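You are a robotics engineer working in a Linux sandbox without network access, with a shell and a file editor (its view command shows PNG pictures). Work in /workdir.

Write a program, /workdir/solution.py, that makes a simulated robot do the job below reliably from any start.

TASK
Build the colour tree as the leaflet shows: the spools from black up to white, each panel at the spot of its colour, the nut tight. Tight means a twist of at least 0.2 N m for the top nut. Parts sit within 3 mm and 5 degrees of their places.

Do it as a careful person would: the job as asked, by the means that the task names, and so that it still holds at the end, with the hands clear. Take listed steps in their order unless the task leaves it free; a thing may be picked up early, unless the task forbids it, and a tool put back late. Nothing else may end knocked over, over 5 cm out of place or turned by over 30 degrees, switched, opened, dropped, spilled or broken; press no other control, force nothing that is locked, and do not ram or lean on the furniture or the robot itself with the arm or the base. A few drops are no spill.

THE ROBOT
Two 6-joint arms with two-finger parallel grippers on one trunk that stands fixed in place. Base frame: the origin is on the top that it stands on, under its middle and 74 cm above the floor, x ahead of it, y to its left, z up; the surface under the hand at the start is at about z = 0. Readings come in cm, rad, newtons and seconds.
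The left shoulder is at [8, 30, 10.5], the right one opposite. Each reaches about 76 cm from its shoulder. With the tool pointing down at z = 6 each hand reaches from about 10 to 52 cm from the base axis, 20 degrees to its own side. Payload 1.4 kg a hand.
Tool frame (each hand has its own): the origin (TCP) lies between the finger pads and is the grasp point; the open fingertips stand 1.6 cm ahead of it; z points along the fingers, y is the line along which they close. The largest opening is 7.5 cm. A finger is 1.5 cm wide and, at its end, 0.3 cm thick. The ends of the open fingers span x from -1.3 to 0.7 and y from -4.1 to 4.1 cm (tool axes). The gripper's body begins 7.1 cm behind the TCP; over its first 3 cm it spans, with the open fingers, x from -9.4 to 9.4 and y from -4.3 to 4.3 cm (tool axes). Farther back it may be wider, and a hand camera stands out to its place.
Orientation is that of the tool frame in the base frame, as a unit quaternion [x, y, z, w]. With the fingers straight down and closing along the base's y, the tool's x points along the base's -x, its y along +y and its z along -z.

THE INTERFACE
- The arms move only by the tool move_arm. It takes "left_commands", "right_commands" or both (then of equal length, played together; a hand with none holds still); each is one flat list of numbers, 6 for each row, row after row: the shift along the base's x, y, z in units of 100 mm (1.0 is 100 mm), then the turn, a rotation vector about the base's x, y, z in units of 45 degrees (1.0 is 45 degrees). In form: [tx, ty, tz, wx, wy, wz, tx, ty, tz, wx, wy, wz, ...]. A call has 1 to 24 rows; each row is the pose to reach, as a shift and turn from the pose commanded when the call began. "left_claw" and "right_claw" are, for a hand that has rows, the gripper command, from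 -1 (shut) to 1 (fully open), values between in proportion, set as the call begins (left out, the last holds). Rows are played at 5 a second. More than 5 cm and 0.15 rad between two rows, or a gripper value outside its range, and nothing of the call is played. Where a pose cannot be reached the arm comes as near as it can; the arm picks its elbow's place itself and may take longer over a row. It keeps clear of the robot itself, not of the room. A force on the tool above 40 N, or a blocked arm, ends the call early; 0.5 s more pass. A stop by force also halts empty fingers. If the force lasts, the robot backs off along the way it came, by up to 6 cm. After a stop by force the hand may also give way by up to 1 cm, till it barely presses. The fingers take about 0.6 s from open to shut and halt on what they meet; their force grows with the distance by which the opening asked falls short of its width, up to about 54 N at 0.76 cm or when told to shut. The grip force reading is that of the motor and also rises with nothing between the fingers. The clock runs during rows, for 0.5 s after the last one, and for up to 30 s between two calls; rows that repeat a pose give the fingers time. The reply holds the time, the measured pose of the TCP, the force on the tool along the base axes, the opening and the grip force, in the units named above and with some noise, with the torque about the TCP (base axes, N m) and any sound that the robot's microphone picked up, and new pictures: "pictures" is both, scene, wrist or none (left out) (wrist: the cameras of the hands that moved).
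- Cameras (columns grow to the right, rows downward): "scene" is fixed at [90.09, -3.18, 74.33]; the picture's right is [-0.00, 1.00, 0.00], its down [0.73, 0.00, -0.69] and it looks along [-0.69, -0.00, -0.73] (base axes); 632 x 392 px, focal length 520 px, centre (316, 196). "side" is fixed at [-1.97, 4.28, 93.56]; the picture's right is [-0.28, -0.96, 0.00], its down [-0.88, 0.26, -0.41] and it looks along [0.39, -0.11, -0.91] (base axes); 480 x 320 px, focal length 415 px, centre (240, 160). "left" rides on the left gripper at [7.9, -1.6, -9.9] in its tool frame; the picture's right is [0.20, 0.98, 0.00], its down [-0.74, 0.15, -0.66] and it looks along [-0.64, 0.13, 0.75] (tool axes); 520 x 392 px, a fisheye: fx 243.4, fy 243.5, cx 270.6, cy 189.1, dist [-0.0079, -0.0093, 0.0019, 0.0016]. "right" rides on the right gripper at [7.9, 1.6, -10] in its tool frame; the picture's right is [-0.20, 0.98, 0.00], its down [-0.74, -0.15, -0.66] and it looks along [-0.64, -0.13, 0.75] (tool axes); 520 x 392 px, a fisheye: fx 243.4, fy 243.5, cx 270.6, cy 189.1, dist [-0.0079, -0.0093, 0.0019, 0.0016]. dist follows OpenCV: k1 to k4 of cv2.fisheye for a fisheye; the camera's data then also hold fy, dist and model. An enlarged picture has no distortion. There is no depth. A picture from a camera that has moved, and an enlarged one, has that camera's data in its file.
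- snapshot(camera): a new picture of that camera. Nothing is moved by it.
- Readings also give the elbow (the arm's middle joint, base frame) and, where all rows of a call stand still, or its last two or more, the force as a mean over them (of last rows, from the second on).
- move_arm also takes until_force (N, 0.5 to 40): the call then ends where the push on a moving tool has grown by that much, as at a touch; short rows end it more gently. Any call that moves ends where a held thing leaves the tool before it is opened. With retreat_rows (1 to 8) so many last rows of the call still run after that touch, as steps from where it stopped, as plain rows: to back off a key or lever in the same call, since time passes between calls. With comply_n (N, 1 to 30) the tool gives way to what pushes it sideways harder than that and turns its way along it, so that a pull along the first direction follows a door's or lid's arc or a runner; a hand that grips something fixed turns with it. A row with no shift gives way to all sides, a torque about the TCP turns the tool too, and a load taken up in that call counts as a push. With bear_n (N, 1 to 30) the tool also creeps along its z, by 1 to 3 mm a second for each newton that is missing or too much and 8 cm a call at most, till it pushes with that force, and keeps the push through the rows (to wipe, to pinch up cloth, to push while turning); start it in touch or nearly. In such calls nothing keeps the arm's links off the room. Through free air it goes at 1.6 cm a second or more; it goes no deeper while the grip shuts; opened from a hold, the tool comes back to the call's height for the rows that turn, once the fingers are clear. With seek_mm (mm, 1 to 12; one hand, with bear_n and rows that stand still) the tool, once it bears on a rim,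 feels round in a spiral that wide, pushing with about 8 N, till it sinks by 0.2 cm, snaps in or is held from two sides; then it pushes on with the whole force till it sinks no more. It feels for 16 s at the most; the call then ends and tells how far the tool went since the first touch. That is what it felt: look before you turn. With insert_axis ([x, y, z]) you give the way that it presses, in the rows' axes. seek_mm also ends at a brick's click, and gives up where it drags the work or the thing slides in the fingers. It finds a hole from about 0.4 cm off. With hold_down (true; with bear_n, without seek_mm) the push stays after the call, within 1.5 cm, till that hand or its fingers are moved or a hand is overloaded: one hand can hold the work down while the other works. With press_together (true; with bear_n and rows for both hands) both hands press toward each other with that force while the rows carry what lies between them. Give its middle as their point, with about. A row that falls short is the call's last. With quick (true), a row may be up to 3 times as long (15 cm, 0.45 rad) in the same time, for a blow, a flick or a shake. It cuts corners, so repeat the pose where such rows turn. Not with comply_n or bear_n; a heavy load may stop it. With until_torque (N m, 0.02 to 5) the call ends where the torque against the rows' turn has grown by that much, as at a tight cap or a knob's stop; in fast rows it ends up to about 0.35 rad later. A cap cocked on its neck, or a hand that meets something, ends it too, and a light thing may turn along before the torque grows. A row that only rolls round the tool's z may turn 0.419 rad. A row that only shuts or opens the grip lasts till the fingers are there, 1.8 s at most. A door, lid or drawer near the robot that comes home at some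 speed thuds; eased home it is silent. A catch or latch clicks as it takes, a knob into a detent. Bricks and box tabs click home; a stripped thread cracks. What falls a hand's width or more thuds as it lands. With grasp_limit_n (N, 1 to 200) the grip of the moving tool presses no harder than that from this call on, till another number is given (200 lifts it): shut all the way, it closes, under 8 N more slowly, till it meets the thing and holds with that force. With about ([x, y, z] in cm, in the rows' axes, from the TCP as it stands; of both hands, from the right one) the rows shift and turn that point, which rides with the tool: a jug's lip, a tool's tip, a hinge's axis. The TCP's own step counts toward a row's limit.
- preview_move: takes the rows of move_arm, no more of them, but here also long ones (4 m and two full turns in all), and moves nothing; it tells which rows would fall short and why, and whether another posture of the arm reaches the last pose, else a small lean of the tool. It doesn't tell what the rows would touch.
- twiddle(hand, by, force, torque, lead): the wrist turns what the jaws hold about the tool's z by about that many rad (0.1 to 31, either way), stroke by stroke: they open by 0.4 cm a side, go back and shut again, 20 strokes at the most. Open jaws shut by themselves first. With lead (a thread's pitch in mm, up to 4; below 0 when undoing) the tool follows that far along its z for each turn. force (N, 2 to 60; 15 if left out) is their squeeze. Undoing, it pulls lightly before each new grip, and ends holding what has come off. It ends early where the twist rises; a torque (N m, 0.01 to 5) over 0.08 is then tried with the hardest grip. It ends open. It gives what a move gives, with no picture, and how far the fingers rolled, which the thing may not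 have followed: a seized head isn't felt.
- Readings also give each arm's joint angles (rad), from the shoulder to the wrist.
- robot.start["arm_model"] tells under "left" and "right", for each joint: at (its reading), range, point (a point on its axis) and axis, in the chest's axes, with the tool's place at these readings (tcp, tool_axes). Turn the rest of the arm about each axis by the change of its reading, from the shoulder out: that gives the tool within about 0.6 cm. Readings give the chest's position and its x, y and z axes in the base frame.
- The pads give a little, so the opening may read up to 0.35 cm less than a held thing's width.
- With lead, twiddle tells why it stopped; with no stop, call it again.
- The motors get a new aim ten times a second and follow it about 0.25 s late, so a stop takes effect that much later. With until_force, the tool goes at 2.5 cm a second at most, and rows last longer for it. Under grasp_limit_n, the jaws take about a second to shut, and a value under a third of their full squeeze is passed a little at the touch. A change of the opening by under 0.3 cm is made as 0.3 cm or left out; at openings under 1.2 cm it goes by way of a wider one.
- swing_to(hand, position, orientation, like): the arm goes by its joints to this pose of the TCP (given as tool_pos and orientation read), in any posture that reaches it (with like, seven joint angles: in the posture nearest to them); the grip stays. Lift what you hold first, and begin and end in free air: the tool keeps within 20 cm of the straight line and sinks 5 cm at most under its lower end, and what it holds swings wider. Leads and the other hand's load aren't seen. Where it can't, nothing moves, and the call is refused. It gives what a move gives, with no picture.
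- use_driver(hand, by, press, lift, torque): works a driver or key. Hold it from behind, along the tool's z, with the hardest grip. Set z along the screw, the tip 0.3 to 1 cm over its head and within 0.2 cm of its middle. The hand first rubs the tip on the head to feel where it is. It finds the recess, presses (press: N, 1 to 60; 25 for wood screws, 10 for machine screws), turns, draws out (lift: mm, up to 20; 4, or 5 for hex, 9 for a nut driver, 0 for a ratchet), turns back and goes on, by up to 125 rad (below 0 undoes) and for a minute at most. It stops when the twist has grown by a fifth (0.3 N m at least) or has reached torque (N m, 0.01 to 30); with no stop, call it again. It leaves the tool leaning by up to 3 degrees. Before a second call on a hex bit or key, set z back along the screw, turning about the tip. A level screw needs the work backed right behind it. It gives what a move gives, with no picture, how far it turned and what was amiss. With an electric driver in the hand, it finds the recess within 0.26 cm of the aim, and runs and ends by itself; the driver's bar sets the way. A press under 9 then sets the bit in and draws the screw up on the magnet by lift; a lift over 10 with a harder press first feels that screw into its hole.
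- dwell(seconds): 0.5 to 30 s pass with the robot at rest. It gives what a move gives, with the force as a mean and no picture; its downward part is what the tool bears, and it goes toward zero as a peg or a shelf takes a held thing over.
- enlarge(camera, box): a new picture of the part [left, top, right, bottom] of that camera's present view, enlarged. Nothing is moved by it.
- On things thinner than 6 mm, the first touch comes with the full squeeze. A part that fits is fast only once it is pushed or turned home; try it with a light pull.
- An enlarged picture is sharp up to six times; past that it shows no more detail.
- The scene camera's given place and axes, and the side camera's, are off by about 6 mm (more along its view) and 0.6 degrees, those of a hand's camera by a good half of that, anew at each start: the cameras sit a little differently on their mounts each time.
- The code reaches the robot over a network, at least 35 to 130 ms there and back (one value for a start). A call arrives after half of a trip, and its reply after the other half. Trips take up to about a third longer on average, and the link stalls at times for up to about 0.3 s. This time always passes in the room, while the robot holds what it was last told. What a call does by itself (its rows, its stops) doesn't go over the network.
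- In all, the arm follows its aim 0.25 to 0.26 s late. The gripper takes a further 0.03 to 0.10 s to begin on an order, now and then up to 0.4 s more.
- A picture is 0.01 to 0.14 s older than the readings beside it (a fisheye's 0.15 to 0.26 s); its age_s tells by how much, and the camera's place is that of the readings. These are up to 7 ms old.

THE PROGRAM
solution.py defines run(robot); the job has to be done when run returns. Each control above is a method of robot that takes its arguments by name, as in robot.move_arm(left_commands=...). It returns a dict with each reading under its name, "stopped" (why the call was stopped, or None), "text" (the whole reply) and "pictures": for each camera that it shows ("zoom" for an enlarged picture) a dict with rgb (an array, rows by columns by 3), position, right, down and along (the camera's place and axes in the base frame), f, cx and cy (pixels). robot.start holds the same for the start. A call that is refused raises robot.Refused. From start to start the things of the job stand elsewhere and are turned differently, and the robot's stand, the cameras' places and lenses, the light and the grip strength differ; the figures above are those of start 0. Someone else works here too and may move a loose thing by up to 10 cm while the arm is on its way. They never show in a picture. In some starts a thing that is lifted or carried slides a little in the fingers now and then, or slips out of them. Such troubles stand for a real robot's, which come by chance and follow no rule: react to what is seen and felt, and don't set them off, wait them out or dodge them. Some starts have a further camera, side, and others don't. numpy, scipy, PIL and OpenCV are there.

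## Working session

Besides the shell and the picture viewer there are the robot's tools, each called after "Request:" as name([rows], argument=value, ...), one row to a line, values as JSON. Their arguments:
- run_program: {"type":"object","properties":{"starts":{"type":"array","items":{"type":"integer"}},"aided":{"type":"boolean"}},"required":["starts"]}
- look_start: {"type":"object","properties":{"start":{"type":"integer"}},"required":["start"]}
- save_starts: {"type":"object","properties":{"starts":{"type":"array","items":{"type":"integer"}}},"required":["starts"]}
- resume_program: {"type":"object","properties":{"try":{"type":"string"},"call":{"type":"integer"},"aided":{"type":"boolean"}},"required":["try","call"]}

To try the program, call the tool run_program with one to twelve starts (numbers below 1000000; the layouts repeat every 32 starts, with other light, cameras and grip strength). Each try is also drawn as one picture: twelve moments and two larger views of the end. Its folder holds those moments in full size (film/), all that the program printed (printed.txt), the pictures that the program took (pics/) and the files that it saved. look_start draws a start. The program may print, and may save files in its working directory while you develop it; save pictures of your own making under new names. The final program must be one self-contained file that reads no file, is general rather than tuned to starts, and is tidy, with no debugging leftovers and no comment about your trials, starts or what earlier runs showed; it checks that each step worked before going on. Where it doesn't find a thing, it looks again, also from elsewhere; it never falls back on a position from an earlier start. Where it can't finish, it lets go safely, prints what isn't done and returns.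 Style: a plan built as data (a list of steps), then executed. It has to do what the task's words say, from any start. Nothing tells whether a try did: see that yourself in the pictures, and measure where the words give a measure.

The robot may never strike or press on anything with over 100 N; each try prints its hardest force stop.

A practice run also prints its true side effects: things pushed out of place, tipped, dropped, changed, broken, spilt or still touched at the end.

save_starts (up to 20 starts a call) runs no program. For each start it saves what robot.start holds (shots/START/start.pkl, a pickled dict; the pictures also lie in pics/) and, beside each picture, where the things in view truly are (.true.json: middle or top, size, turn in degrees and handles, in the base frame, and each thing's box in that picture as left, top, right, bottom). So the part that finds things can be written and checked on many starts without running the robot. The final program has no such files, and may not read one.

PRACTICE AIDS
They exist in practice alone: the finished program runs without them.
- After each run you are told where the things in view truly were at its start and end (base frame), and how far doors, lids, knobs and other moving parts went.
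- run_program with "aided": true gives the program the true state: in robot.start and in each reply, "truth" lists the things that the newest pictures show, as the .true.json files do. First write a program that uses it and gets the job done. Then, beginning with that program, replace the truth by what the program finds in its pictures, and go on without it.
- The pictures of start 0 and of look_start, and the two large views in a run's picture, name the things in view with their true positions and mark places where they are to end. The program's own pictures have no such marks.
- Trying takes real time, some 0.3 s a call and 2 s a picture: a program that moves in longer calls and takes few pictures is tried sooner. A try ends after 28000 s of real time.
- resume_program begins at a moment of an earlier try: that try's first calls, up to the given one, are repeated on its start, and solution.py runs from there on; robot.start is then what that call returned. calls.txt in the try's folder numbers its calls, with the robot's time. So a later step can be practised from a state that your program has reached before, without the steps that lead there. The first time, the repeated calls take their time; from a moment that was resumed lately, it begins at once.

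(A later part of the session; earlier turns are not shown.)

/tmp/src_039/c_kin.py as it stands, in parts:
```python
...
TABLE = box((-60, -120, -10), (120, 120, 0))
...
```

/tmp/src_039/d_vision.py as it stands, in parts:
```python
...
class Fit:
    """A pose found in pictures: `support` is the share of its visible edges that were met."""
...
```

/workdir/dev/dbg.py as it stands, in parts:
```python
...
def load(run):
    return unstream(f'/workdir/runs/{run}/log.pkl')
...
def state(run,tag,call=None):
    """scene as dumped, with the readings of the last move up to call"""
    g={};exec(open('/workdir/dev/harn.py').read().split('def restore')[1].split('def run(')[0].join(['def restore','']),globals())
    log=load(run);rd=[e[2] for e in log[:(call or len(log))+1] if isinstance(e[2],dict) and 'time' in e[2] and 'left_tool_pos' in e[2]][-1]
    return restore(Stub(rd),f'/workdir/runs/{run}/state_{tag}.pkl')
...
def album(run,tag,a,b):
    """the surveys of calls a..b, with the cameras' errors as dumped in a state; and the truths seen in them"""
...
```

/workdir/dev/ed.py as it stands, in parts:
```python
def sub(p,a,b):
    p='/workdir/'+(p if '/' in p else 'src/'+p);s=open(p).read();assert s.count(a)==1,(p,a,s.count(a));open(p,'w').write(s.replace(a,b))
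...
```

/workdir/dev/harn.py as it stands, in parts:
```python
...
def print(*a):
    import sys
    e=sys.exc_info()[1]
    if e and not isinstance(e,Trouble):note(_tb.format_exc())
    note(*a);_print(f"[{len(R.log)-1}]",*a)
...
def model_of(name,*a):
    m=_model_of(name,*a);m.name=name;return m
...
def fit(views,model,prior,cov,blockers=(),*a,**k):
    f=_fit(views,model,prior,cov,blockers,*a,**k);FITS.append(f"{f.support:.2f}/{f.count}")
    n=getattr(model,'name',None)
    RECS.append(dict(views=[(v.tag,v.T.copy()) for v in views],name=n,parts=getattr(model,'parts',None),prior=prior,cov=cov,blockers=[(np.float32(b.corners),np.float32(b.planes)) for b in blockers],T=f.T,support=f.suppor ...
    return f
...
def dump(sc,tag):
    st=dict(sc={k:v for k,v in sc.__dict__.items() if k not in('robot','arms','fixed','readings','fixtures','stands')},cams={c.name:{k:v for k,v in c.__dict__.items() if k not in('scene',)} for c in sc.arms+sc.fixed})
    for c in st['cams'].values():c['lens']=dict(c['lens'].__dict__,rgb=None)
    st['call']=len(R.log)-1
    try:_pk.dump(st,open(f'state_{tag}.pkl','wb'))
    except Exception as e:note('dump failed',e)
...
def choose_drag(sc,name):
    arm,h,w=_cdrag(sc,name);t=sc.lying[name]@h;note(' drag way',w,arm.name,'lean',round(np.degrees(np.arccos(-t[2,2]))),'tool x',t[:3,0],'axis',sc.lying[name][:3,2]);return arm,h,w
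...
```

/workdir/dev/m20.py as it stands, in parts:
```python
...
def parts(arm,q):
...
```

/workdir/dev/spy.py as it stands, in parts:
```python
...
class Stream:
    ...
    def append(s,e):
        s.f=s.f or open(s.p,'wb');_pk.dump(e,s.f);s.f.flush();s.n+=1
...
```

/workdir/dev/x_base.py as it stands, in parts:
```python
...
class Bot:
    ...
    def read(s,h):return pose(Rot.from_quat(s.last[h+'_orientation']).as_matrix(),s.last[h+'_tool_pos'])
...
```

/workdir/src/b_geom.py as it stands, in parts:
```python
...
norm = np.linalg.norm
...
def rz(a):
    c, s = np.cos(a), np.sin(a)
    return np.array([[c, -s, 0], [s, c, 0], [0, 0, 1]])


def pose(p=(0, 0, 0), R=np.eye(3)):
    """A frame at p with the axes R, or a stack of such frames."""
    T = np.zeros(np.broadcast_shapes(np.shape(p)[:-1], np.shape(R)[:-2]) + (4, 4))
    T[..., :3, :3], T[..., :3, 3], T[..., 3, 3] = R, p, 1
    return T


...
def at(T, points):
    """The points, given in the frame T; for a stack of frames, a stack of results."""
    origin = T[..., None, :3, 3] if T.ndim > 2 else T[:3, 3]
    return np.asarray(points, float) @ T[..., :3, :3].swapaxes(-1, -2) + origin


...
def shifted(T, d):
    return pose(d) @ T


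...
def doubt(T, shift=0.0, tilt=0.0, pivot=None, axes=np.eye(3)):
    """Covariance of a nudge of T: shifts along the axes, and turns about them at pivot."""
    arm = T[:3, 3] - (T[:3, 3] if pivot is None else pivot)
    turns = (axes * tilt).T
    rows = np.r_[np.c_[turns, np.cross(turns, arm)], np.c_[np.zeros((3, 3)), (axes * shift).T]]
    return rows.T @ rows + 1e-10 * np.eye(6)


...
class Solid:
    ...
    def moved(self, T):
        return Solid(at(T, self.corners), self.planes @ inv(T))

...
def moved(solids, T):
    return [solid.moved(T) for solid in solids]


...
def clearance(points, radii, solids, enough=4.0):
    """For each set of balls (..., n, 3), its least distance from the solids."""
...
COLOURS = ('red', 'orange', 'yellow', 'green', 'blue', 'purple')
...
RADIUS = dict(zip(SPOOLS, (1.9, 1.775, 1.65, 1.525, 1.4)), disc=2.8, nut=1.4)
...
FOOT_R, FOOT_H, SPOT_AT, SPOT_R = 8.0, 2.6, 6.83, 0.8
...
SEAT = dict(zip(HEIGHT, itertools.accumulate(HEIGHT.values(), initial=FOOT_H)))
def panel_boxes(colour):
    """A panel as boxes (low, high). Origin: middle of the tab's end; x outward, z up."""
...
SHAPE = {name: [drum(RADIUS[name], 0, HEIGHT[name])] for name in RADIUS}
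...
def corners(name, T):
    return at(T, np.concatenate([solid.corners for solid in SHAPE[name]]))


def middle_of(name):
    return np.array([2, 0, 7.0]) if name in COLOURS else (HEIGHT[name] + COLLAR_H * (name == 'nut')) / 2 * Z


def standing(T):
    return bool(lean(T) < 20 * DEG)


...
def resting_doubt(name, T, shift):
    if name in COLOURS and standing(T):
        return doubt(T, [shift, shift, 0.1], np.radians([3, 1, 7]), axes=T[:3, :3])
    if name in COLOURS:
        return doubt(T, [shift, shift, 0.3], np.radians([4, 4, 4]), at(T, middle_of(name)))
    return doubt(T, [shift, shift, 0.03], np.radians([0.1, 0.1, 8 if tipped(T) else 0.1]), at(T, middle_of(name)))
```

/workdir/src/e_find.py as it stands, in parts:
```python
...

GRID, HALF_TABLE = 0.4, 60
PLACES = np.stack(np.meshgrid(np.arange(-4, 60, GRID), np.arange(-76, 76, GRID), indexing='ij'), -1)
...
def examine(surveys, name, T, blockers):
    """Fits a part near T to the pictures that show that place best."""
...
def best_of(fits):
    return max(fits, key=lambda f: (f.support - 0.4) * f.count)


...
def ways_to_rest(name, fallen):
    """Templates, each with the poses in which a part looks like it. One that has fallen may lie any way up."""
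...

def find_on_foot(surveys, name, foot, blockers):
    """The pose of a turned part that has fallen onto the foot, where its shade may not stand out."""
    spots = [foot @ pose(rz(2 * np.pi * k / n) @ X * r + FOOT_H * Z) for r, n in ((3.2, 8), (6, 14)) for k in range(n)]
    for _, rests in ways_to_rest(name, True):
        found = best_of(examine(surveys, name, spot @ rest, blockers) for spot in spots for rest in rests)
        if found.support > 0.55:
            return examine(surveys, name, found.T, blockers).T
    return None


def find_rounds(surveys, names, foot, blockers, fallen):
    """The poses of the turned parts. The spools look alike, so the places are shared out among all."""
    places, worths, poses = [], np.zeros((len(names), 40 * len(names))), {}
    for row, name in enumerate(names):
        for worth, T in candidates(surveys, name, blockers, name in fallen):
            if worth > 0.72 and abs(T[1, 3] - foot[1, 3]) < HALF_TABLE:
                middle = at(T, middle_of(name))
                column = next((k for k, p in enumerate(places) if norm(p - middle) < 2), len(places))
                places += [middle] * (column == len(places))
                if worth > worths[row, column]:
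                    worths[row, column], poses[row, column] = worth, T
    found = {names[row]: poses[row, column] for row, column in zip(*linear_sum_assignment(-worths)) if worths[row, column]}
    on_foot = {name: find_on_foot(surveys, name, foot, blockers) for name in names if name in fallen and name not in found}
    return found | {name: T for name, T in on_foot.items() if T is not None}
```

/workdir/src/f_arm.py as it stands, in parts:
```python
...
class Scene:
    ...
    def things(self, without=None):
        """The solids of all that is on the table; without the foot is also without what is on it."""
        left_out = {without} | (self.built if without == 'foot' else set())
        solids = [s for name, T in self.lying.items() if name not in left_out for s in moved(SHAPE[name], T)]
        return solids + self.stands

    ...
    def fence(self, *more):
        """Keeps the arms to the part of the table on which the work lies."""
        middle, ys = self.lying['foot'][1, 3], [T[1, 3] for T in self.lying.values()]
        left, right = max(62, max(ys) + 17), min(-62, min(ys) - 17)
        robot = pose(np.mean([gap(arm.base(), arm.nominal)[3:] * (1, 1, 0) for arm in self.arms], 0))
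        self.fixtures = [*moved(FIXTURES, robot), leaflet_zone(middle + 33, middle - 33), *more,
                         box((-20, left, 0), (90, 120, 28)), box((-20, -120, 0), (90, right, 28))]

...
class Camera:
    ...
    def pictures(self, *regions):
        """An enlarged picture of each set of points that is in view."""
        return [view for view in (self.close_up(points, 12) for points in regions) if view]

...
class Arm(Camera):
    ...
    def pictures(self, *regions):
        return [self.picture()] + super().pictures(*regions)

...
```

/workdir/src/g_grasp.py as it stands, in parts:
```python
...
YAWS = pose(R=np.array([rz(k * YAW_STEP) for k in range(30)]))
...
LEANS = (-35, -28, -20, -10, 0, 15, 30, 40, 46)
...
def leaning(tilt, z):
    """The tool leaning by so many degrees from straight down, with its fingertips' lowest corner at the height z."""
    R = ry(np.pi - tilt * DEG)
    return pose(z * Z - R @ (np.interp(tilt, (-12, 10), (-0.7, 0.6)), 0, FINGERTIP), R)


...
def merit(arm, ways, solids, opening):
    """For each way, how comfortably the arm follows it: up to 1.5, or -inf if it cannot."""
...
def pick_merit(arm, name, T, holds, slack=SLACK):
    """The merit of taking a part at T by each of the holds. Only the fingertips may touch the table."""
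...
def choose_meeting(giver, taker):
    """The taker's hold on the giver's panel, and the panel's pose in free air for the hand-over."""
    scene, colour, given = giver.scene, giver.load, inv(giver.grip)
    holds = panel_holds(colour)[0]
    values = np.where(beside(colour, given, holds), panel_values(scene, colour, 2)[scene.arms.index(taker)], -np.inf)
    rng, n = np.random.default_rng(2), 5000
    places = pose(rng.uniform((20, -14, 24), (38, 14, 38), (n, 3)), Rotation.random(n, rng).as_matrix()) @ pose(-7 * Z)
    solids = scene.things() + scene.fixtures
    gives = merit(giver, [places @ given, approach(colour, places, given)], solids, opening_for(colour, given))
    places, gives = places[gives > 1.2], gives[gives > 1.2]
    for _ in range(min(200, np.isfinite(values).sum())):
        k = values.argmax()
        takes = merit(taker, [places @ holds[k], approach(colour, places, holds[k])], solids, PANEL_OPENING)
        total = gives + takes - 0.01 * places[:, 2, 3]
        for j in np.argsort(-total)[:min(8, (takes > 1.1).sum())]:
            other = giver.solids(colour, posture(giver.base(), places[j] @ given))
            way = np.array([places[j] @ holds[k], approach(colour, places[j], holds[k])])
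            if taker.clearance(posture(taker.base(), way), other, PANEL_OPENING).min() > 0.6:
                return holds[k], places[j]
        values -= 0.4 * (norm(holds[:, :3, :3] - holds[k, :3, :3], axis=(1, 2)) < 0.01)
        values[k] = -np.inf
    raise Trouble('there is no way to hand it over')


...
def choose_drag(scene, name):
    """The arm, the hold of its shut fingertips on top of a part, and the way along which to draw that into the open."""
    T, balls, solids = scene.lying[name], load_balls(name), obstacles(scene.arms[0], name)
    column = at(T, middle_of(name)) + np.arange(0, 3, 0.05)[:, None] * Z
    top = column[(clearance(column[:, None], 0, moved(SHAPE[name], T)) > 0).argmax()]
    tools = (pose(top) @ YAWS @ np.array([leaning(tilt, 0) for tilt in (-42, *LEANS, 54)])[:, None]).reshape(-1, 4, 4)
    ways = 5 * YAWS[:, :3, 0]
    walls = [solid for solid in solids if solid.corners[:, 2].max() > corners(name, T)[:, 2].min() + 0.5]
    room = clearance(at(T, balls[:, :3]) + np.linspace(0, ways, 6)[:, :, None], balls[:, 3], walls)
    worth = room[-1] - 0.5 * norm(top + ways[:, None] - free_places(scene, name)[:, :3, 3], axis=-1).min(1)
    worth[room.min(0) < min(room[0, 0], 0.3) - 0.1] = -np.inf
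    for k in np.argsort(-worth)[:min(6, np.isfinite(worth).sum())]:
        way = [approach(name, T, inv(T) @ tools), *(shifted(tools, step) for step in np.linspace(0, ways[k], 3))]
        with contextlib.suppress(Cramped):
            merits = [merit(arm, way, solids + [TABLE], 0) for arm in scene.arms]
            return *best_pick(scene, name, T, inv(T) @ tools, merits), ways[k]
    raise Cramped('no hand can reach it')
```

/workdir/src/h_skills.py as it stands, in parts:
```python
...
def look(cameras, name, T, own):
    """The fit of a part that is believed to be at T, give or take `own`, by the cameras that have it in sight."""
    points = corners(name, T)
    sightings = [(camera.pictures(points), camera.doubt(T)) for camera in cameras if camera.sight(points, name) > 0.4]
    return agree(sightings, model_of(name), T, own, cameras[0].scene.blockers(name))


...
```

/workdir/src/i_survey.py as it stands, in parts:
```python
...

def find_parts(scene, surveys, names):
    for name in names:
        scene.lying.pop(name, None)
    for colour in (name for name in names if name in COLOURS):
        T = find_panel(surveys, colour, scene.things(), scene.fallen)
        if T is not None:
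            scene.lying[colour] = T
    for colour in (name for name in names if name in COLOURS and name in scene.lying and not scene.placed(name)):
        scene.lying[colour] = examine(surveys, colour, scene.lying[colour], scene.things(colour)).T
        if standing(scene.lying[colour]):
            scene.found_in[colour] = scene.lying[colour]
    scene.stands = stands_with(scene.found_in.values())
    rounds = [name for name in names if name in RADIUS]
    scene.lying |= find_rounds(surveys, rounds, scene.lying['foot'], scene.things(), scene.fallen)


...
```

View /tmp/a.png

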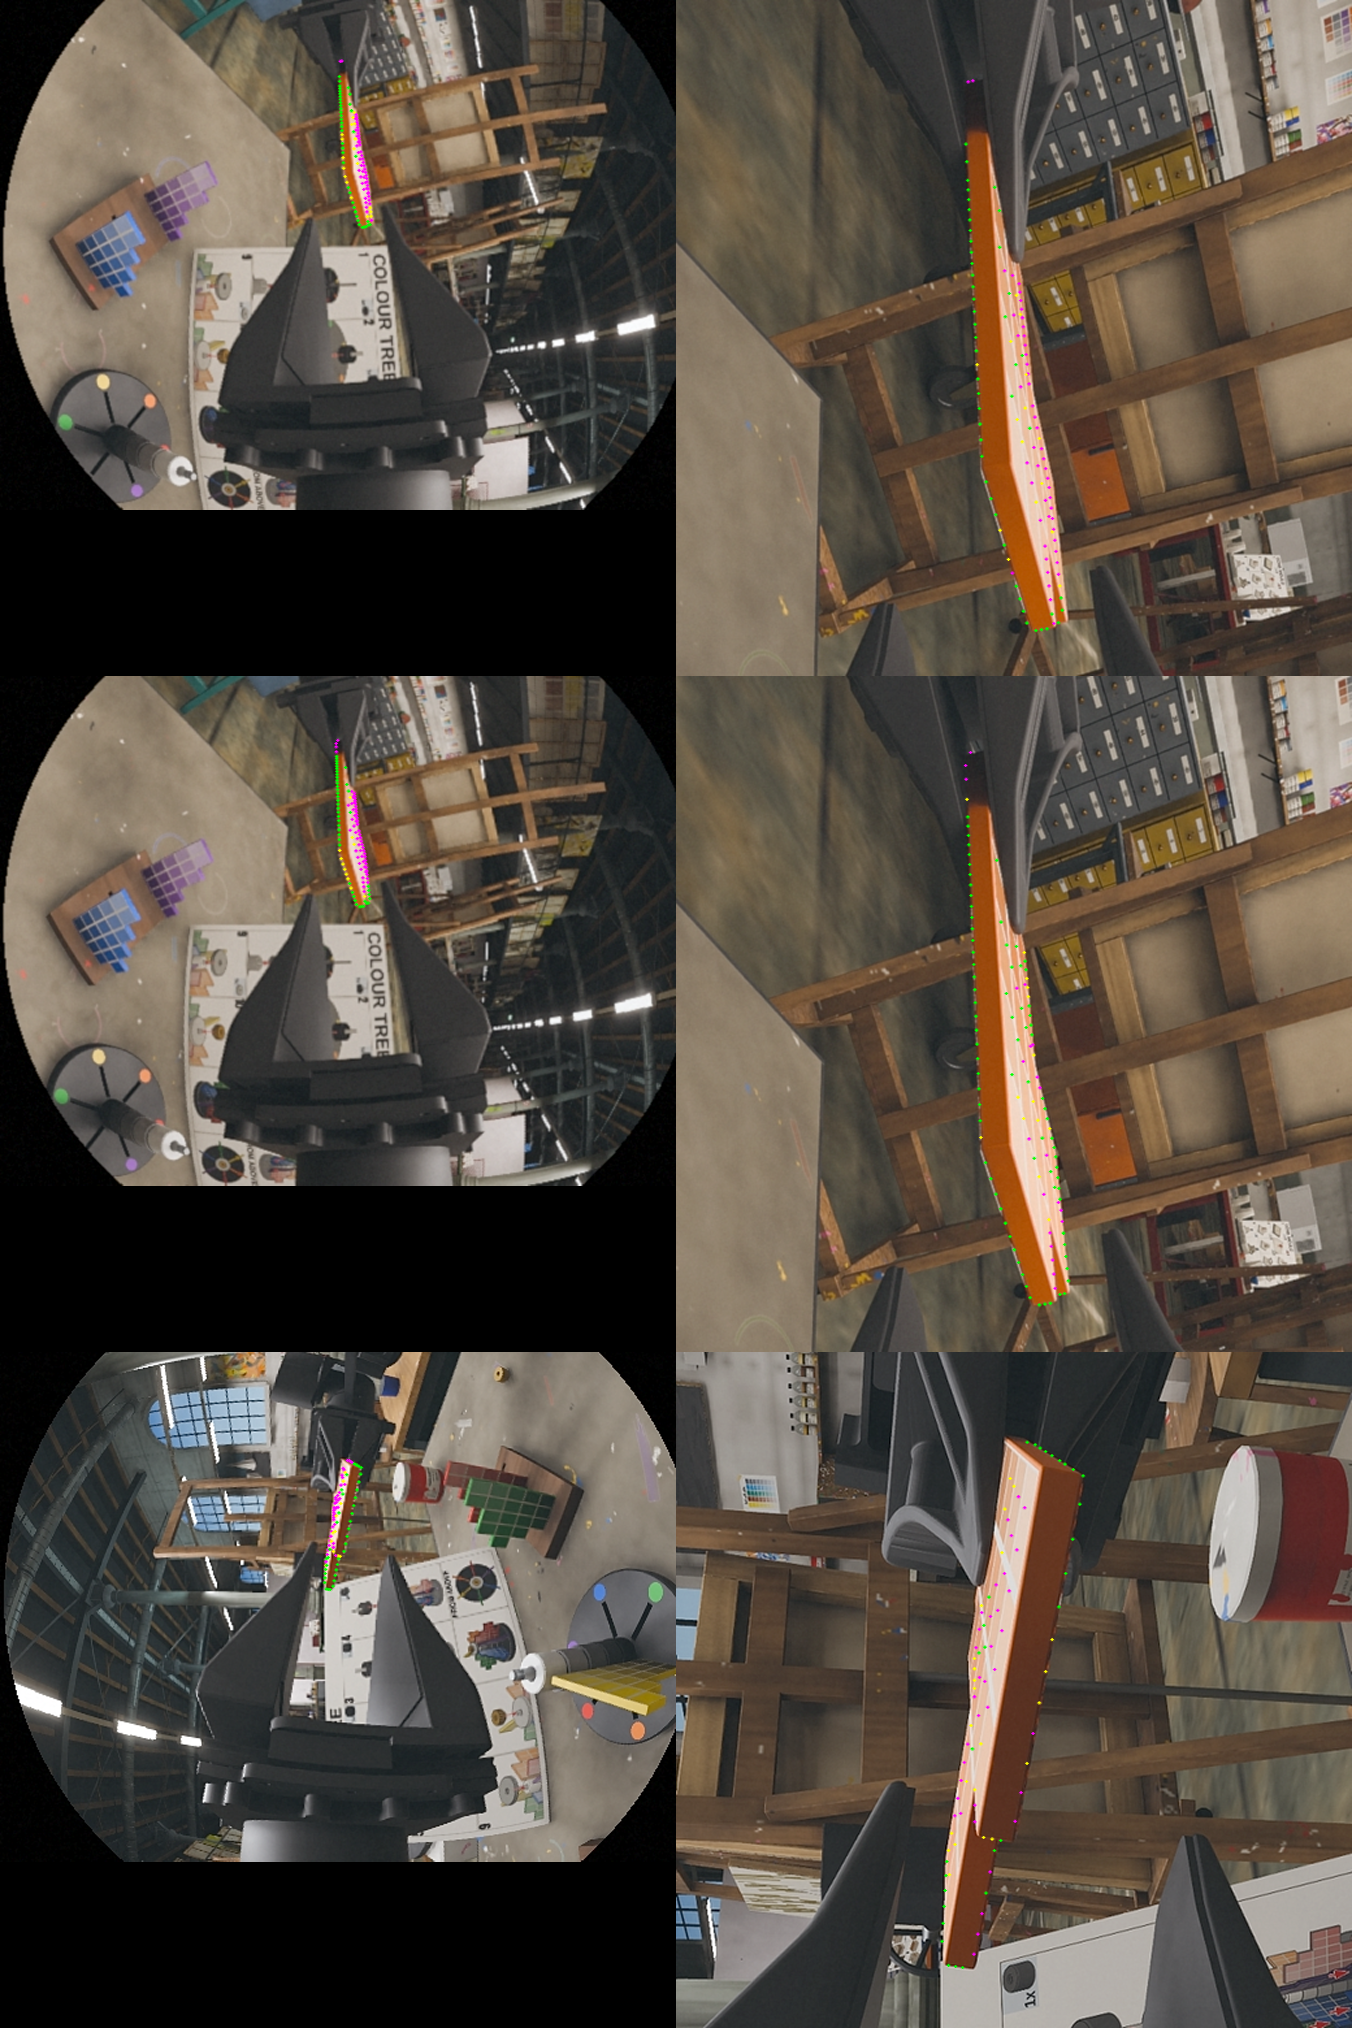

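```bash
cd /workdir; export OMP_NUM_THREADS=1 OPENBLAS_NUM_THREADS=1; f(){ grep -v "^\[[0-9]*\]   \(w\|tap\)" runs/042_start$1/notes.txt | awk -F'[][]' -v a=$2 -v b=$3 '($2>=a && $2<=b)' | cut -c1-220; echo; }; f 175 400 540; f 224 1060 1250; f 230 905 1260; f 230 1411 1500; f 226 140 400
```

```text
[408]  sits yellow True 0.74/710 0.79/703 0.84/610 0.84/515 0.77/444 0.75/285 0.77/274 0.61/138 [-0.04  0.01  0.01] [1.4 0.1 0. ]
[408] > put the orange panel in its slot
[408]  at [35.92 45.24  7.52] 2 true (array([35.8, 44.8,  7.4]), 2, -26.0)
[415]  look l 0.83/308 [ 0.1 -0.   0.1] err[ 0.08  0.39 -0.05] tilt 1.2/2 yaw -0.2
[418]  look ss 0.87/154 0.85/150 [-0.1 -0.2  0.1] err[ 0.05  0.22 -0.  ] tilt 1.7/2 yaw 0.1
[420]  loc l 0.64/226 [-0.1 -0.4  0. ] err[ 0.09  0.08 -0.03] tilt 2.0/2 yaw -0.1
[426]  empty True 0.94/22 cant -0.3
[428]  look ss 0.90/153 0.85/131 [-0.1  0.1  0. ] err[0.03 0.14 0.06] tilt 0.9/1 yaw 0.3
[430]  loc l 0.73/134 [-0.1  0.2 -0. ] err[0.04 0.21 0.02] tilt 0.9/1 yaw 0.3
[434]  look ss 0.60/155 0.67/56 [ 0.7 -0.1 -0.6] err[-0.02  0.12 -0.11] tilt 113.9/114 yaw -0.4
[436]  loc l 0.74/154 [ 0.5 -0.3 -0.7] err[-0.15  0.   -0.11] tilt 113.7/114 yaw -0.4
[437] Trouble with "put the orange panel in its slot": the right arm cannot reach
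[437] regain
[519] survey foot [-0.  0.] -0.3 red 0.1/-0 gre 0.2/-0 blu 0.3/0 pur 0.5/0 dis 0.2 nut 0.3 base [[-0.1, 0.5], [-0.5, 0.3]] t 657
[524]  look rss 0.76/306 0.71/159 [ 0.  -0.2 -0.1] err[ 0.21 -0.14  0.23] tilt 114.7/115 yaw -1.5
[527]  look ss 0.70/159 [ 0.  0. -0.] err[ 0.22 -0.12  0.22] tilt 114.7/115 yaw -1.6
[529]  loc l 0.50/160 [-0.1  0.1 -0.4] err[ 0.05 -0.01 -0.11] tilt 114.3/115 yaw -1.5
[532]  look ss 0.56/157 0.81/60 [ 0.1 -0.2 -0. ] err[-0.03  0.11 -0.1 ] tilt 114.8/115 yaw -0.2
[534]  loc l 0.71/160 [ 0.1 -0.3 -0. ] err[-0.13 -0.06 -0.09] tilt 114.8/115 yaw -0.6
[539]  look ss 0.56/157 0.82/60 [ 0.1  0.1 -0. ] err[-0.02  0.07 -0.03] tilt 114.8/115 yaw -0.3

[1064]  look r 0.87/274 [0.2 0.3 0. ] err[-0.14  0.19 -0.04] tilt 1.8/2 yaw -0.6
[1067]  look ss 0.72/114 0.87/63 [-0.  -0.2  0. ] err[-0.16  0.03 -0.01] tilt 2.3/2 yaw -0.2
[1069]  loc r 0.55/220 [-0.1 -0.2  0. ] err[-0.2   0.1  -0.05] tilt 2.2/2 yaw -0.2
[1074]  empty True 0.96/22 cant 0.0
[1075]  look ss 0.65/107 [-0.3 -0.   0. ] err[-0.27  0.02 -0.06] tilt 0.9/1 yaw -0.4
[1077]  loc r 0.52/208 [ 0.1 -0.   0. ] err[-0.09  0.05 -0.02] tilt 0.7/1 yaw -0.2
[1078] DROP green [46.08 -7.77 10.44]
[1080] Trouble with "put the green panel in its slot": dropped
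[1080] regain
[1162] survey foot [-0.2  0.1] 0.6 gre 0.8/-1 dis 0.3 nut 0.6 base [[2.4, 0.2], [-0.1, 0.4]] t 1359
[1162]  at [ 49.84 -16.54  -0.4 ] 89 true (array([ 50. , -16.2,   0.3]), 90, 27.0)
[1162] DRAG green (array([ 50. , -16.2,   0.3]), 90, 27.0)
[1162] Trouble with "put the green panel in its slot": no hand can reach it
[1162] regain
[1242] survey foot [-0.2  0.1] 0.6 gre 0.8/-1 dis 0.3 nut 0.6 base [[2.4, 0.3], [-0.1, 0.4]] t 1489
[1242]  at [ 49.83 -16.53  -0.41] 89 true (array([ 50. , -16.2,   0.3]), 90, 27.0)
[1242] DRAG green (array([ 50. , -16.2,   0.3]), 90, 27.0)
[1242] Trouble with "put the green panel in its slot": no hand can reach it
[1242] regain

[907]  sits green True 0.69/769 0.67/1402 0.73/1410 0.77/345 0.79/194 0.68/174 [0.01 0.02 0.03] [-1.2 -0.2  0.1]
[907] > put the disc on the rod
[907]  at [ 5.76 12.79  0.4 ] 0 true (array([ 5.5, 12.8,  0.4]), 0, 105.0)
[917]  loc r 0.76/234 [ 0.2 -0.1  0. ] err[ 0.41 -0.11  0.02] tilt 0.3/0
[920] Trouble with "put the disc on the rod": the right arm fell short
[920] regain
[1004] survey foot [ 0.2 -0.1] -0.6 dis 0.3 nut 0.5 base [[-1.2, 0.1], [1.5, 0.2]] t 1257
[1004]  at [ 5.62 12.78  0.4 ] 0 true (array([ 5.5, 12.8,  0.4]), 0, 105.0)
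[1016]  loc l 0.80/236 [ 0.1 -0.   0. ] err[ 0.17 -0.03  0.04] tilt 0.1/0
[1020] Trouble with "put the disc on the rod": the left arm fell short
[1020] regain
[1103] survey foot [ 0.2 -0.1] -0.6 dis 0.2 nut 0.5 base [[-1.2, 0.1], [1.5, 0.2]] t 1386
[1103]  at [ 5.65 12.79  0.4 ] 0 true (array([ 5.5, 12.8,  0.4]), 0, 105.0)
[1106]  loose left lean 0 ends False tip 0.07 merit [1.15] true (array([ 5.5, 12.8,  0.4]), 0, 105.0)
[1110]  loc l 0.76/242 [-0.1 -0.1  0.1] err[ 0.09 -0.12  0.05] tilt 0.1/0
[1116]  loc l 0.76/238 [-0.  0. -0.] err[0.08 0.   0.01] tilt 0.7/1
[1130]  loc l 0.70/236 [-0.1  0.2  0.1] err[0.19 0.07 0.07] tilt 0.2/0
[1137]  loc l 0.75/212 [-0.  -0.2 -0. ] err[0.21 0.04 0.04] tilt 0.3/0
[1160]  sits disc True 0.61/1051 0.78/306 [-0.02 -0.01 -0.01] [ 0.  -0.1 -0. ]
[1160] > screw the nut on tight
[1160]  at [ 19.58 -49.58   1.15] 0 true (array([ 19.5, -49.2,   0.9]), 0, -46.0)
[1166]  loc r 0.69/174 [-0.   0.2  0.2] err[ 0.07 -0.19  0.18] tilt 0.2/0
[1172]  loc r 0.66/164 [ 0.1 -0.1  0. ] err[ 0.13 -0.15  0.22] tilt 0.5/0
[1173] DROP nut [19.97 -6.99 21.68]
[1175] Trouble with "screw the nut on tight": dropped
[1175] regain
[1251] survey foot [ 0.2 -0.1] -0.6 nut 37.7 base [[-1.1, 0.1], [1.6, 0.2]] t 1586
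[1251]  at [54.53 -7.76  1.4 ] 90 true (array([19.7, -7.2, 16.2]), 0, -3.0)
[1251] DRAG nut (array([19.7, -7.2, 16.2]), 0, -3.0)
[1251] Trouble with "screw the nut on tight": no hand can reach it
[1251] regain

[1411] survey foot [ 0.2 -0.1] -0.6 nut 13.6 base [[-1.2, 0.1], [1.5, 0.2]] t 1850
[1411]  at [14.31 -4.55  4.01] 90 true (array([19.7, -7.2, 16.2]), 0, -3.0)
[1411] DRAG nut (array([19.7, -7.2, 16.2]), 0, -3.0)
[1411] Trouble with "screw the nut on tight": no hand can reach it
[1411] regain
[1493] survey foot [ 0.2 -0.1] -0.6 nut 14.8 base [[-1.2, 0.1], [1.5, 0.2]] t 1992
[1493]  at [27.27 -6.6   3.75] 0 true (array([19.7, -7.2, 16.2]), 0, -3.0)
[1498] locate failed nut 0.27/102
[1498] Trouble with "screw the nut on tight": it is not where it was
[1498] regain

[140]  loc l 0.74/160 [-0.   0.1  0. ] err[ 0.24 -0.19  0.16] tilt 0.6/1
[142] DROP dark grey [32.69 29.19 15.04]
[144] Trouble with "put the dark grey spool on the rod": dropped
[144] regain
[228] survey foot [0.4 0. ] -0.1 red 0.3/1 ora 0.2/0 yel 0.3/1 gre 0.2/0 blu 0.2/0 pur 0.1/0 dar 0.1 mid 0.4 lig 0.2 whi 0.2 dis 0.4 nut 0.5 base [[0.7, -0.5], [0.2, -0.0]] t 310
[228]  at [39.35 31.35  1.77] 90 true (array([39. , 31.3,  1.7]), 90, -22.0)
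[229]  loose left lean 15 ends True tip 0.46 merit [1.06] true (array([39. , 31.3,  1.7]), 90, -22.0)
[233]  loc l 0.58/170 [-0.  -0.2 -0. ] err[ 0.32 -0.16  0.06] tilt 90.1/90
[239]  loc l 0.47/174 [-0.1 -0.1 -0. ] err[0.25 0.07 0.11] tilt 89.8/90
[247]  loose right lean 46 ends False tip 0.73 merit [1.31] true (array([21.6,  0.5,  1.7]), 90, -54.0)
[251]  loc r 0.69/192 [ 0.1  0.3 -0.1] err[ 0.53 -0.19 -0.04] tilt 90.1/90
[258]  loc r 0.55/160 [-0.   0.1  0. ] err[ 0.45 -0.18  0.11] tilt 88.0/89
[270] locate failed dark grey 0.13/186
[270] Trouble with "put the dark grey spool on the rod": it is not where it was
[270] regain
[352] survey foot [0.4 0. ] -0.1 red 0.2/1 ora 0.1/0 yel 0.2/1 gre 0.3/0 blu 0.2/0 pur 0.2/-0 dar 6.2 mid 0.4 lig 0.2 whi 0.2 dis 0.3 nut 0.4 base [[0.6, -0.5], [0.1, -0.1]] t 518
[352]  at [ 28.74 -25.74   1.2 ] 0 true (array([ 30.3, -19.9,   1.5]), 170, -77.0)
[358]  loc l 0.75/187 [ 0.2  0.1 -0.1] err[-1.39 -5.69 -0.43] tilt 0.1/170
[367]  loc l 0.60/175 [-0.3  0.   0.4] err[ 0.58 -0.14 -0.  ] tilt 0.6/179
```

View /workdir/runs/042_start224/film.png

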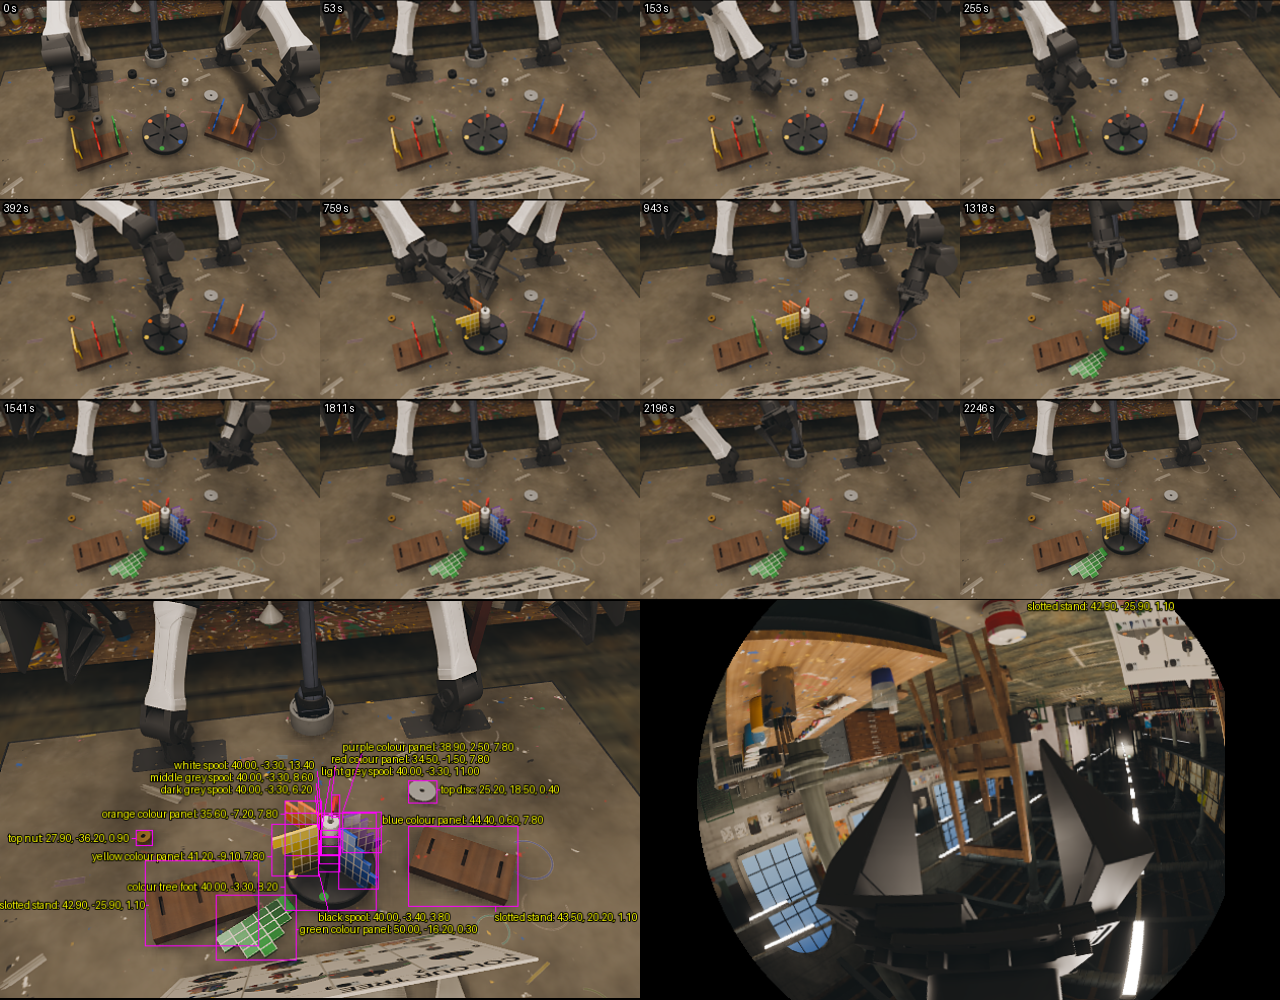

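```bash
cd /workdir; export OMP_NUM_THREADS=1 OPENBLAS_NUM_THREADS=1; cat > /tmp/v2.py <<'EOF'
exec(open('dev/lib.py').read())
sc,sv,th=album('042_start224','drop',1081,1162)
for a in sc.arms:a.load=None
sc.fallen={'green'};find_parts(sc,sv,[n for n in (*COLOURS,*RADIUS) if n not in sc.built]);sc.fence();T=sc.lying['green']
print(T,corners('green',T)[:,2].min(),corners('green',T)[:,2].max())
pickle.dump(T,open('/tmp/T224.pkl','wb'))
for lift in (0,-corners('green',T)[:,2].min()):
    U=shifted(T,lift*Z);sc.lying['green']=U
    print([np.max(pick_merit(a,'green',U,h('green')[0])).round(2) for a in sc.arms for h in (panel_holds,edge_holds)])
    try:a,h,w=choose_drag(sc,'green');print('drag',a.name,w)
    except Trouble as e:print(e)
print([ (s.corners.min(0),s.corners.max(0)) for s in sc.fixtures])
print([t for t in th.values() if 'leaf' in t['name']])
EOF
python3 /tmp/v2.py; grep -n "leaflet_zone" -A8 src/c_kin.py | head -40
```

```text
[[  0.89  -0.04   0.45  44.89]
 [  0.45  -0.    -0.89 -11.19]
 [  0.03   1.     0.01  -0.53]
 [  0.     0.     0.     1.  ]] -0.8425903038224758 0.027072882454313496
[np.float64(-inf), np.float64(-inf), np.float64(-inf), np.float64(-inf)]
no hand can reach it
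[np.float64(-inf), np.float64(-inf), np.float64(-inf), np.float64(-inf)]
no hand can reach it
[(array([-3.64, -4.4 ,  0.  ]), array([5.96, 5.2 , 7.  ])), (array([-1.44, -2.2 ,  7.  ]), array([ 3.76,  3.  , 90.  ])), (array([ 2.16, 25.4 ,  0.  ]), array([12.16, 35.4 , 13.5 ])), (array([  2.16, -34.6 ,   0.  ]), array([ 12.16, -24.6 ,  13.5 ])), (array([ 50.  , -36.22,   0.  ]), array([90.  , 29.78, 28.  ])), (array([-20.,  62.,   0.]), array([ 90., 120.,  28.])), (array([ -20., -120.,    0.]), array([ 90., -62.,  28.]))]
[{'name': 'leaflet', 'centre': [64.9, -8.3, 13.3], 'size': [42.0, 19.3, 26.5], 'yaw': -89.0, 'tilt': 0, 'foot_top_z': [0.0, 26.5]}]
104:def leaflet_zone(left, right):
105-    """The space beyond the work in which the leaflet leans back."""
106-    return Solid([(x, y, z) for x, z in ((50, 0), (57, 28), (90, 28), (90, 0)) for y in (left, right)])
107-
108-
109-def plan_path(start, goal, free, low, high, rounds=400):
110-    """Postures from start to goal whose straight links are all free, or None."""
111-    rng = np.random.default_rng(1)
112-
```

```bash
cd /workdir; export OMP_NUM_THREADS=1 OPENBLAS_NUM_THREADS=1; cat > /tmp/v3.py <<'EOF'
exec(open('dev/lib.py').read())
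sc=state('042_start224','drop',1162)
for a in sc.arms:a.load=None
T=pickle.load(open('/tmp/T224.pkl','rb'));T=shifted(T,-corners('green',T)[:,2].min()*Z);sc.lying['green']=T;sc.fence()
print(corners('green',T)[:,0].max())
base=list(sc.fixtures)
for dx in (0,2,4,6,12):
    sc.fixtures=base[:4]+[base[4].moved(pose(dx*X))]+base[5:];sc.tried.clear()
    print(dx,[np.max(pick_merit(a,'green',T,h('green')[0])).round(2) for a in sc.arms for h in (panel_holds,edge_holds)])
    try:a,h,w=choose_drag(sc,'green');print('drag',a.name,w)
    except Trouble as e:print(e)
for s in glob.glob('shots/*/start.pkl')[:0]:pass
o=[]
for f in sorted(glob.glob('shots/*/pics/*.true.json')):
    d=json.load(open(f));d=d if isinstance(d,list) else d.get('things',d)
    L=[t for t in d if t['name']=='leaflet'];F=[t for t in d if t['name']=='colour tree foot']
    if L and F:o.append((f.split('/')[1],L[0]['centre'][0],round(L[0]['centre'][1]-F[0]['centre'][1],1),L[0]['yaw']))
print(sorted(set(o)))
EOF
python3 /tmp/v3.py; sed -n 60,103p src/c_kin.py
```

```text
53.94992483975964
0 [np.float64(-inf), np.float64(-inf), np.float64(-inf), np.float64(-inf)]
no hand can reach it
2 [np.float64(-inf), np.float64(-inf), np.float64(-inf), np.float64(-inf)]
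no hand can reach it
4 [np.float64(-inf), np.float64(-inf), np.float64(-inf), np.float64(-inf)]
no hand can reach it
6 [np.float64(-inf), np.float64(-inf), np.float64(-inf), np.float64(-inf)]
no hand can reach it
12 [np.float64(-inf), np.float64(-inf), np.float64(-inf), np.float64(0.17)]
drag right [ 4.57 -2.03  0.  ]
[('12', 59.6, -6.0, -91.0), ('2', 59.8, -7.1, -93.0), ('5', 64.9, 4.5, -90.0)]
    balls += [beads((x, -4.2, -7.3), (x, 4.2, -7.3), 1.7) for x in (-8.2, -5.6, -3, -0.6)]
    for z in (1.3, 0.7, 0, -0.8, -1.6, -2.5, -3.6, -5.1):
        x0, x1, thick = (np.interp(z, FINGER[:, 0], FINGER[:, k]) for k in (1, 2, 3))
        r = max(0.3, thick / 2)
        for y in np.array([-0.5, 0.5]) * (opening + thick):
            balls.append(beads((x0 + r, y, z), (x1 - r, y, z), r))
    return np.concatenate(balls)


@functools.lru_cache
def hand_solids(opening, camera_y):
    solids = [Solid([(x, side * (opening / 2 + y), z) for z, x0, x1, thick in cuts
                     for x in (x0, x1) for y in (0, thick)])
              for side in (-1, 1) for cuts in (FINGER[:3], FINGER[2:])]
    return solids + [box((-9.5, -5.5, -8.6), (0.8, 5.5, -6)), drum(3, -20, -8.6, x=-4.4),
                     box((-1.5, -1.6, -13.2), (6, 1.6, -10.8))]


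@functools.lru_cache
def load_balls(name):
    if name in COLOURS:
        r = THICK / 2
        return np.concatenate([beads((x, 0, low[2] + r), (x, 0, high[2] - r), 0.6) * [1, 1, 1, r / 0.6]
                               for low, high in panel_boxes(name) for x in np.linspace(low[0] + r, high[0] - r, 7)])
    rim = [(RADIUS[name] - 0.5) * rz(a) @ X for a in np.arange(12) * np.pi / 6] + [0 * X]
    return np.concatenate([beads(p + 0.4 * Z, p + (HEIGHT[name] - 0.4) * Z, 0.55) for p in rim])


CAMERA_BOX = box((-1.7, -1.7, -3), (1.7, 1.7, -0.2))
# The links as rods: frame, one end, other end, radius.
RODS = ((1, (0, 0, 13), (0, 0, UPPER_ARM), 4.5), (2, (-4, 0, 3), LINKS[3], 4.2), (3, (0, 0, 0), (-4, 0, 2), 3.8),
        (3, (-7.3, 0, WRIST_LINK), (0, 0, WRIST_LINK), 3.6))
LINK_BALLS = [(frame, beads(a, b, r)) for frame, a, b, r in RODS]
LINK_SOLIDS = [(frame, Solid([np.add(end, r * d) for end in (a, b) for d in BEVELS])) for frame, a, b, r in RODS]
TABLE = box((-60, -120, -10), (120, 120, 0))
# The space that the arms stay out of while they do not know what stands on the table: all but that at their feet.
UNKNOWN = [box((24, -90, 0), (70, 90, 16)), *(box((0, y, 0), (24, y1, 16)) for y, y1 in ((-90, -48), (-12, 12), (48, 90))),
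           box((0, -90, 0), (24, 90, 5))]
# The mast and the arms' feet.
FIXTURES = [drum(4.8, 0, 7), drum(2.6, 7, 90), *(drum(5, 0, z + 3, x, y) for x, y, z in BASES.values())]
# About where the robot's controller, going by its readings, does not let an arm go.
KEEP_OUT = [drum(9, 0, 14, -3), *(drum(8.5, 0, 14, 3.6, y) for _, y, _ in BASES.values())]
```

```bash
cd /workdir; export OMP_NUM_THREADS=1 OPENBLAS_NUM_THREADS=1; cat > /tmp/ed3.py <<'EOF'
exec(open('dev/ed.py').read())
# drag: several press points on a panel
sub('src/g_grasp.py',"""    column = at(T, middle_of(name)) + np.arange(0, 3, 0.05)[:, None] * Z
    top = column[(clearance(column[:, None], 0, moved(SHAPE[name], T)) > 0).argmax()]
    tools = (pose(top) @ YAWS @ np.array([leaning(tilt, 0) for tilt in (-42, *LEANS, 54)])[:, None]).reshape(-1, 4, 4)
""","""    middles = at(T, panel_boxes(name).mean(1) if name in COLOURS else [middle_of(name)])
    columns = middles[:, None] + np.arange(0, 3, 0.05)[:, None] * Z
    tops = middles + 0.05 * (clearance(columns[:, :, None], 0, moved(SHAPE[name], T)) > 0).argmax(1)[:, None] * Z
    hands = YAWS @ np.array([leaning(tilt, 0) for tilt in (-42, *LEANS, 54)])[:, None]
    tools = (pose(tops)[:, None, None] @ hands).reshape(-1, 4, 4)
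""")
sub('src/g_grasp.py',"""norm(top + ways[:, None] - free_places""","""norm(tops.mean(0) + ways[:, None] - free_places""")
sub('src/g_grasp.py',"""            merits = [merit(arm, way, solids + [TABLE], 0) for arm in scene.arms]
""","""            merits = [merit(arm, way, solids + [TABLE], 0) - 0.1 * norm(tools[:, :3, 3] - tops.mean(0), axis=1)
                      for arm in scene.arms]
""")
# hand-over: another place on a new attempt
sub('src/g_grasp.py',"rng, n = np.random.default_rng(2), 5000","rng, n = scene.dice, 5000")
# locate
sub('src/h_skills.py',"""    if name in COLOURS:
        helped = look(arm.scene.fixed, name, T, own)
        T, own = helped.T, helped.cov
    found = fit(arm.pictures(corners(name, T)), model_of(name), T, arm.doubt(T) + own, arm.scene.blockers(name))
    if not found.good:
""","""    helped = look(arm.scene.fixed, name, T, own) if name in COLOURS else Fit(T, own)
    views = arm.pictures(corners(name, helped.T))
    found = fit(views, model_of(name), helped.T, arm.doubt(helped.T) + helped.cov, arm.scene.blockers(name))
    if not (found.good or helped.good and found.support > 0.3 and found.count > 100):
""")
# finder
sub('src/e_find.py',"""def find_on_foot(surveys, name, foot, blockers):
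    \"\"\"The pose of a turned part that has fallen onto the foot, where its shade may not stand out.\"\"\"
    spots = [foot @ pose(rz(2 * np.pi * k / n) @ X * r + FOOT_H * Z) for r, n in ((3.2, 8), (6, 14)) for k in range(n)]
    for _, rests in ways_to_rest(name, True):
        found = best_of(examine(surveys, name, spot @ rest, blockers) for spot in spots for rest in rests)
        if found.support > 0.55:
            return examine(surveys, name, found.T, blockers).T
    return None


def find_rounds(surveys, names, foot, blockers, fallen):
    \"\"\"The poses of the turned parts. The spools look alike, so the places are shared out among all.\"\"\"
    places, worths, poses = [], np.zeros((len(names), 40 * len(names))), {}
    for row, name in enumerate(names):
        for worth, T in candidates(surveys, name, blockers, name in fallen):
            if worth > 0.72 and abs(T[1, 3] - foot[1, 3]) < HALF_TABLE:
                middle = at(T, middle_of(name))
                column = next((k for k, p in enumerate(places) if norm(p - middle) < 2), len(places))
                places += [middle] * (column == len(places))
                if worth > worths[row, column]:
                    worths[row, column], poses[row, column] = worth, T
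    found = {names[row]: poses[row, column] for row, column in zip(*linear_sum_assignment(-worths)) if worths[row, column]}
    on_foot = {name: find_on_foot(surveys, name, foot, blockers) for name in names if name in fallen and name not in found}
    return found | {name: T for name, T in on_foot.items() if T is not None}
""","""def candidates_on_tree(surveys, name, rests, foot, blockers):
    \"\"\"Poses in which a turned part may have fallen onto the tree, where its shade does not stand out.\"\"\"
    ledges = [(FOOT_H, 3.2), (FOOT_H, 6), *((SEAT[name], r) for r in dict(disc=(3.4, 4.8), nut=(1.9,)).get(name, ()))]
    for z, r in ledges:
        for a in np.linspace(0, 2 * np.pi, int(1.6 * r + 6), endpoint=False):
            found = best_of(examine(surveys, name, foot @ pose(rz(a) @ X * r + z * Z) @ rest, blockers) for rest in rests)
            if found.support > 0.4:
                found = examine(surveys, name, found.T, blockers)
                yield found.support + 0.2, found.T
""")
sub('src/i_survey.py',"""def find_parts(scene, surveys, names):""","""def confirmed(scene, name, options):
    \"\"\"The best few of the (worth, pose) options for a fallen part, weighed anew by enlarged pictures of each.\"\"\"
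    for worth, T in sorted((option for option in options if option[0] > 0.6), key=lambda option: -option[0])[:6]:
        found = look(scene.fixed, name, T, resting_doubt(name, T, 0.3))
        yield worth + (found.support - 0.5) * (found.count > 40), found.T


def find_on_tree(scene, surveys, name):
    for _, rests in ways_to_rest(name, True):
        options = candidates_on_tree(surveys, name, rests, scene.lying['foot'], scene.things())
        worth, T = max([(0, None), *confirmed(scene, name, options)], key=lambda option: option[0])
        if worth > LEAST_WORTH:
            scene.lying[name] = T
            return


def find_rounds(scene, surveys, names):
    \"\"\"Finds the turned parts. The spools look alike, so the places are shared out among all.\"\"\"
    places, worths, poses = [], np.zeros((len(names), 40 * len(names))), {}
    for row, name in enumerate(names):
        options = [(worth, T) for worth, T in candidates(surveys, name, scene.things(), name in scene.fallen)
                   if abs(T[1, 3] - scene.lying['foot'][1, 3]) < HALF_TABLE]
        for worth, T in confirmed(scene, name, options) if name in scene.fallen else options:
            if worth > LEAST_WORTH:
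                middle = at(T, middle_of(name))
                column = next((k for k, p in enumerate(places) if norm(p - middle) < 2), len(places))
                places += [middle] * (column == len(places))
                if worth > worths[row, column]:
                    worths[row, column], poses[row, column] = worth, T
    for row, column in zip(*linear_sum_assignment(-worths)):
        if worths[row, column]:
            scene.lying[names[row]] = poses[row, column]
    for name in scene.fallen.intersection(names).difference(scene.lying):
        find_on_tree(scene, surveys, name)


def find_parts(scene, surveys, names):""")
sub('src/i_survey.py',"""        scene.lying[colour] = examine(surveys, colour, scene.lying[colour], scene.things(colour)).T
        if standing(scene.lying[colour]):
            scene.found_in[colour] = scene.lying[colour]
""","""        T = examine(surveys, colour, scene.lying[colour], scene.things(colour)).T
        scene.lying[colour] = shifted(T, max(0, -corners(colour, T)[:, 2].min()) * Z)
        if standing(T):
            scene.found_in[colour] = T
""")
sub('src/i_survey.py',"""    rounds = [name for name in names if name in RADIUS]
    scene.lying |= find_rounds(surveys, rounds, scene.lying['foot'], scene.things(), scene.fallen)
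""","""    find_rounds(scene, surveys, [name for name in names if name in RADIUS])
""")
sub('src/e_find.py',"GRID, HALF_TABLE = 0.4, 60","GRID, HALF_TABLE, LEAST_WORTH = 0.4, 60, 0.72")
EOF
python3 /tmp/ed3.py; python3 /tmp/v3.py
```

```text
53.94992483975964
0 [np.float64(-inf), np.float64(-inf), np.float64(-inf), np.float64(-inf)]
no hand can reach it
2 [np.float64(-inf), np.float64(-inf), np.float64(-inf), np.float64(-inf)]
no hand can reach it
4 [np.float64(-inf), np.float64(-inf), np.float64(-inf), np.float64(-inf)]
no hand can reach it
6 [np.float64(-inf), np.float64(-inf), np.float64(-inf), np.float64(-inf)]
no hand can reach it
12 [np.float64(-inf), np.float64(-inf), np.float64(-inf), np.float64(0.17)]
drag right [ 4.57 -2.03  0.  ]
[('12', 59.6, -6.0, -91.0), ('2', 59.8, -7.1, -93.0), ('5', 64.9, 4.5, -90.0)]
```

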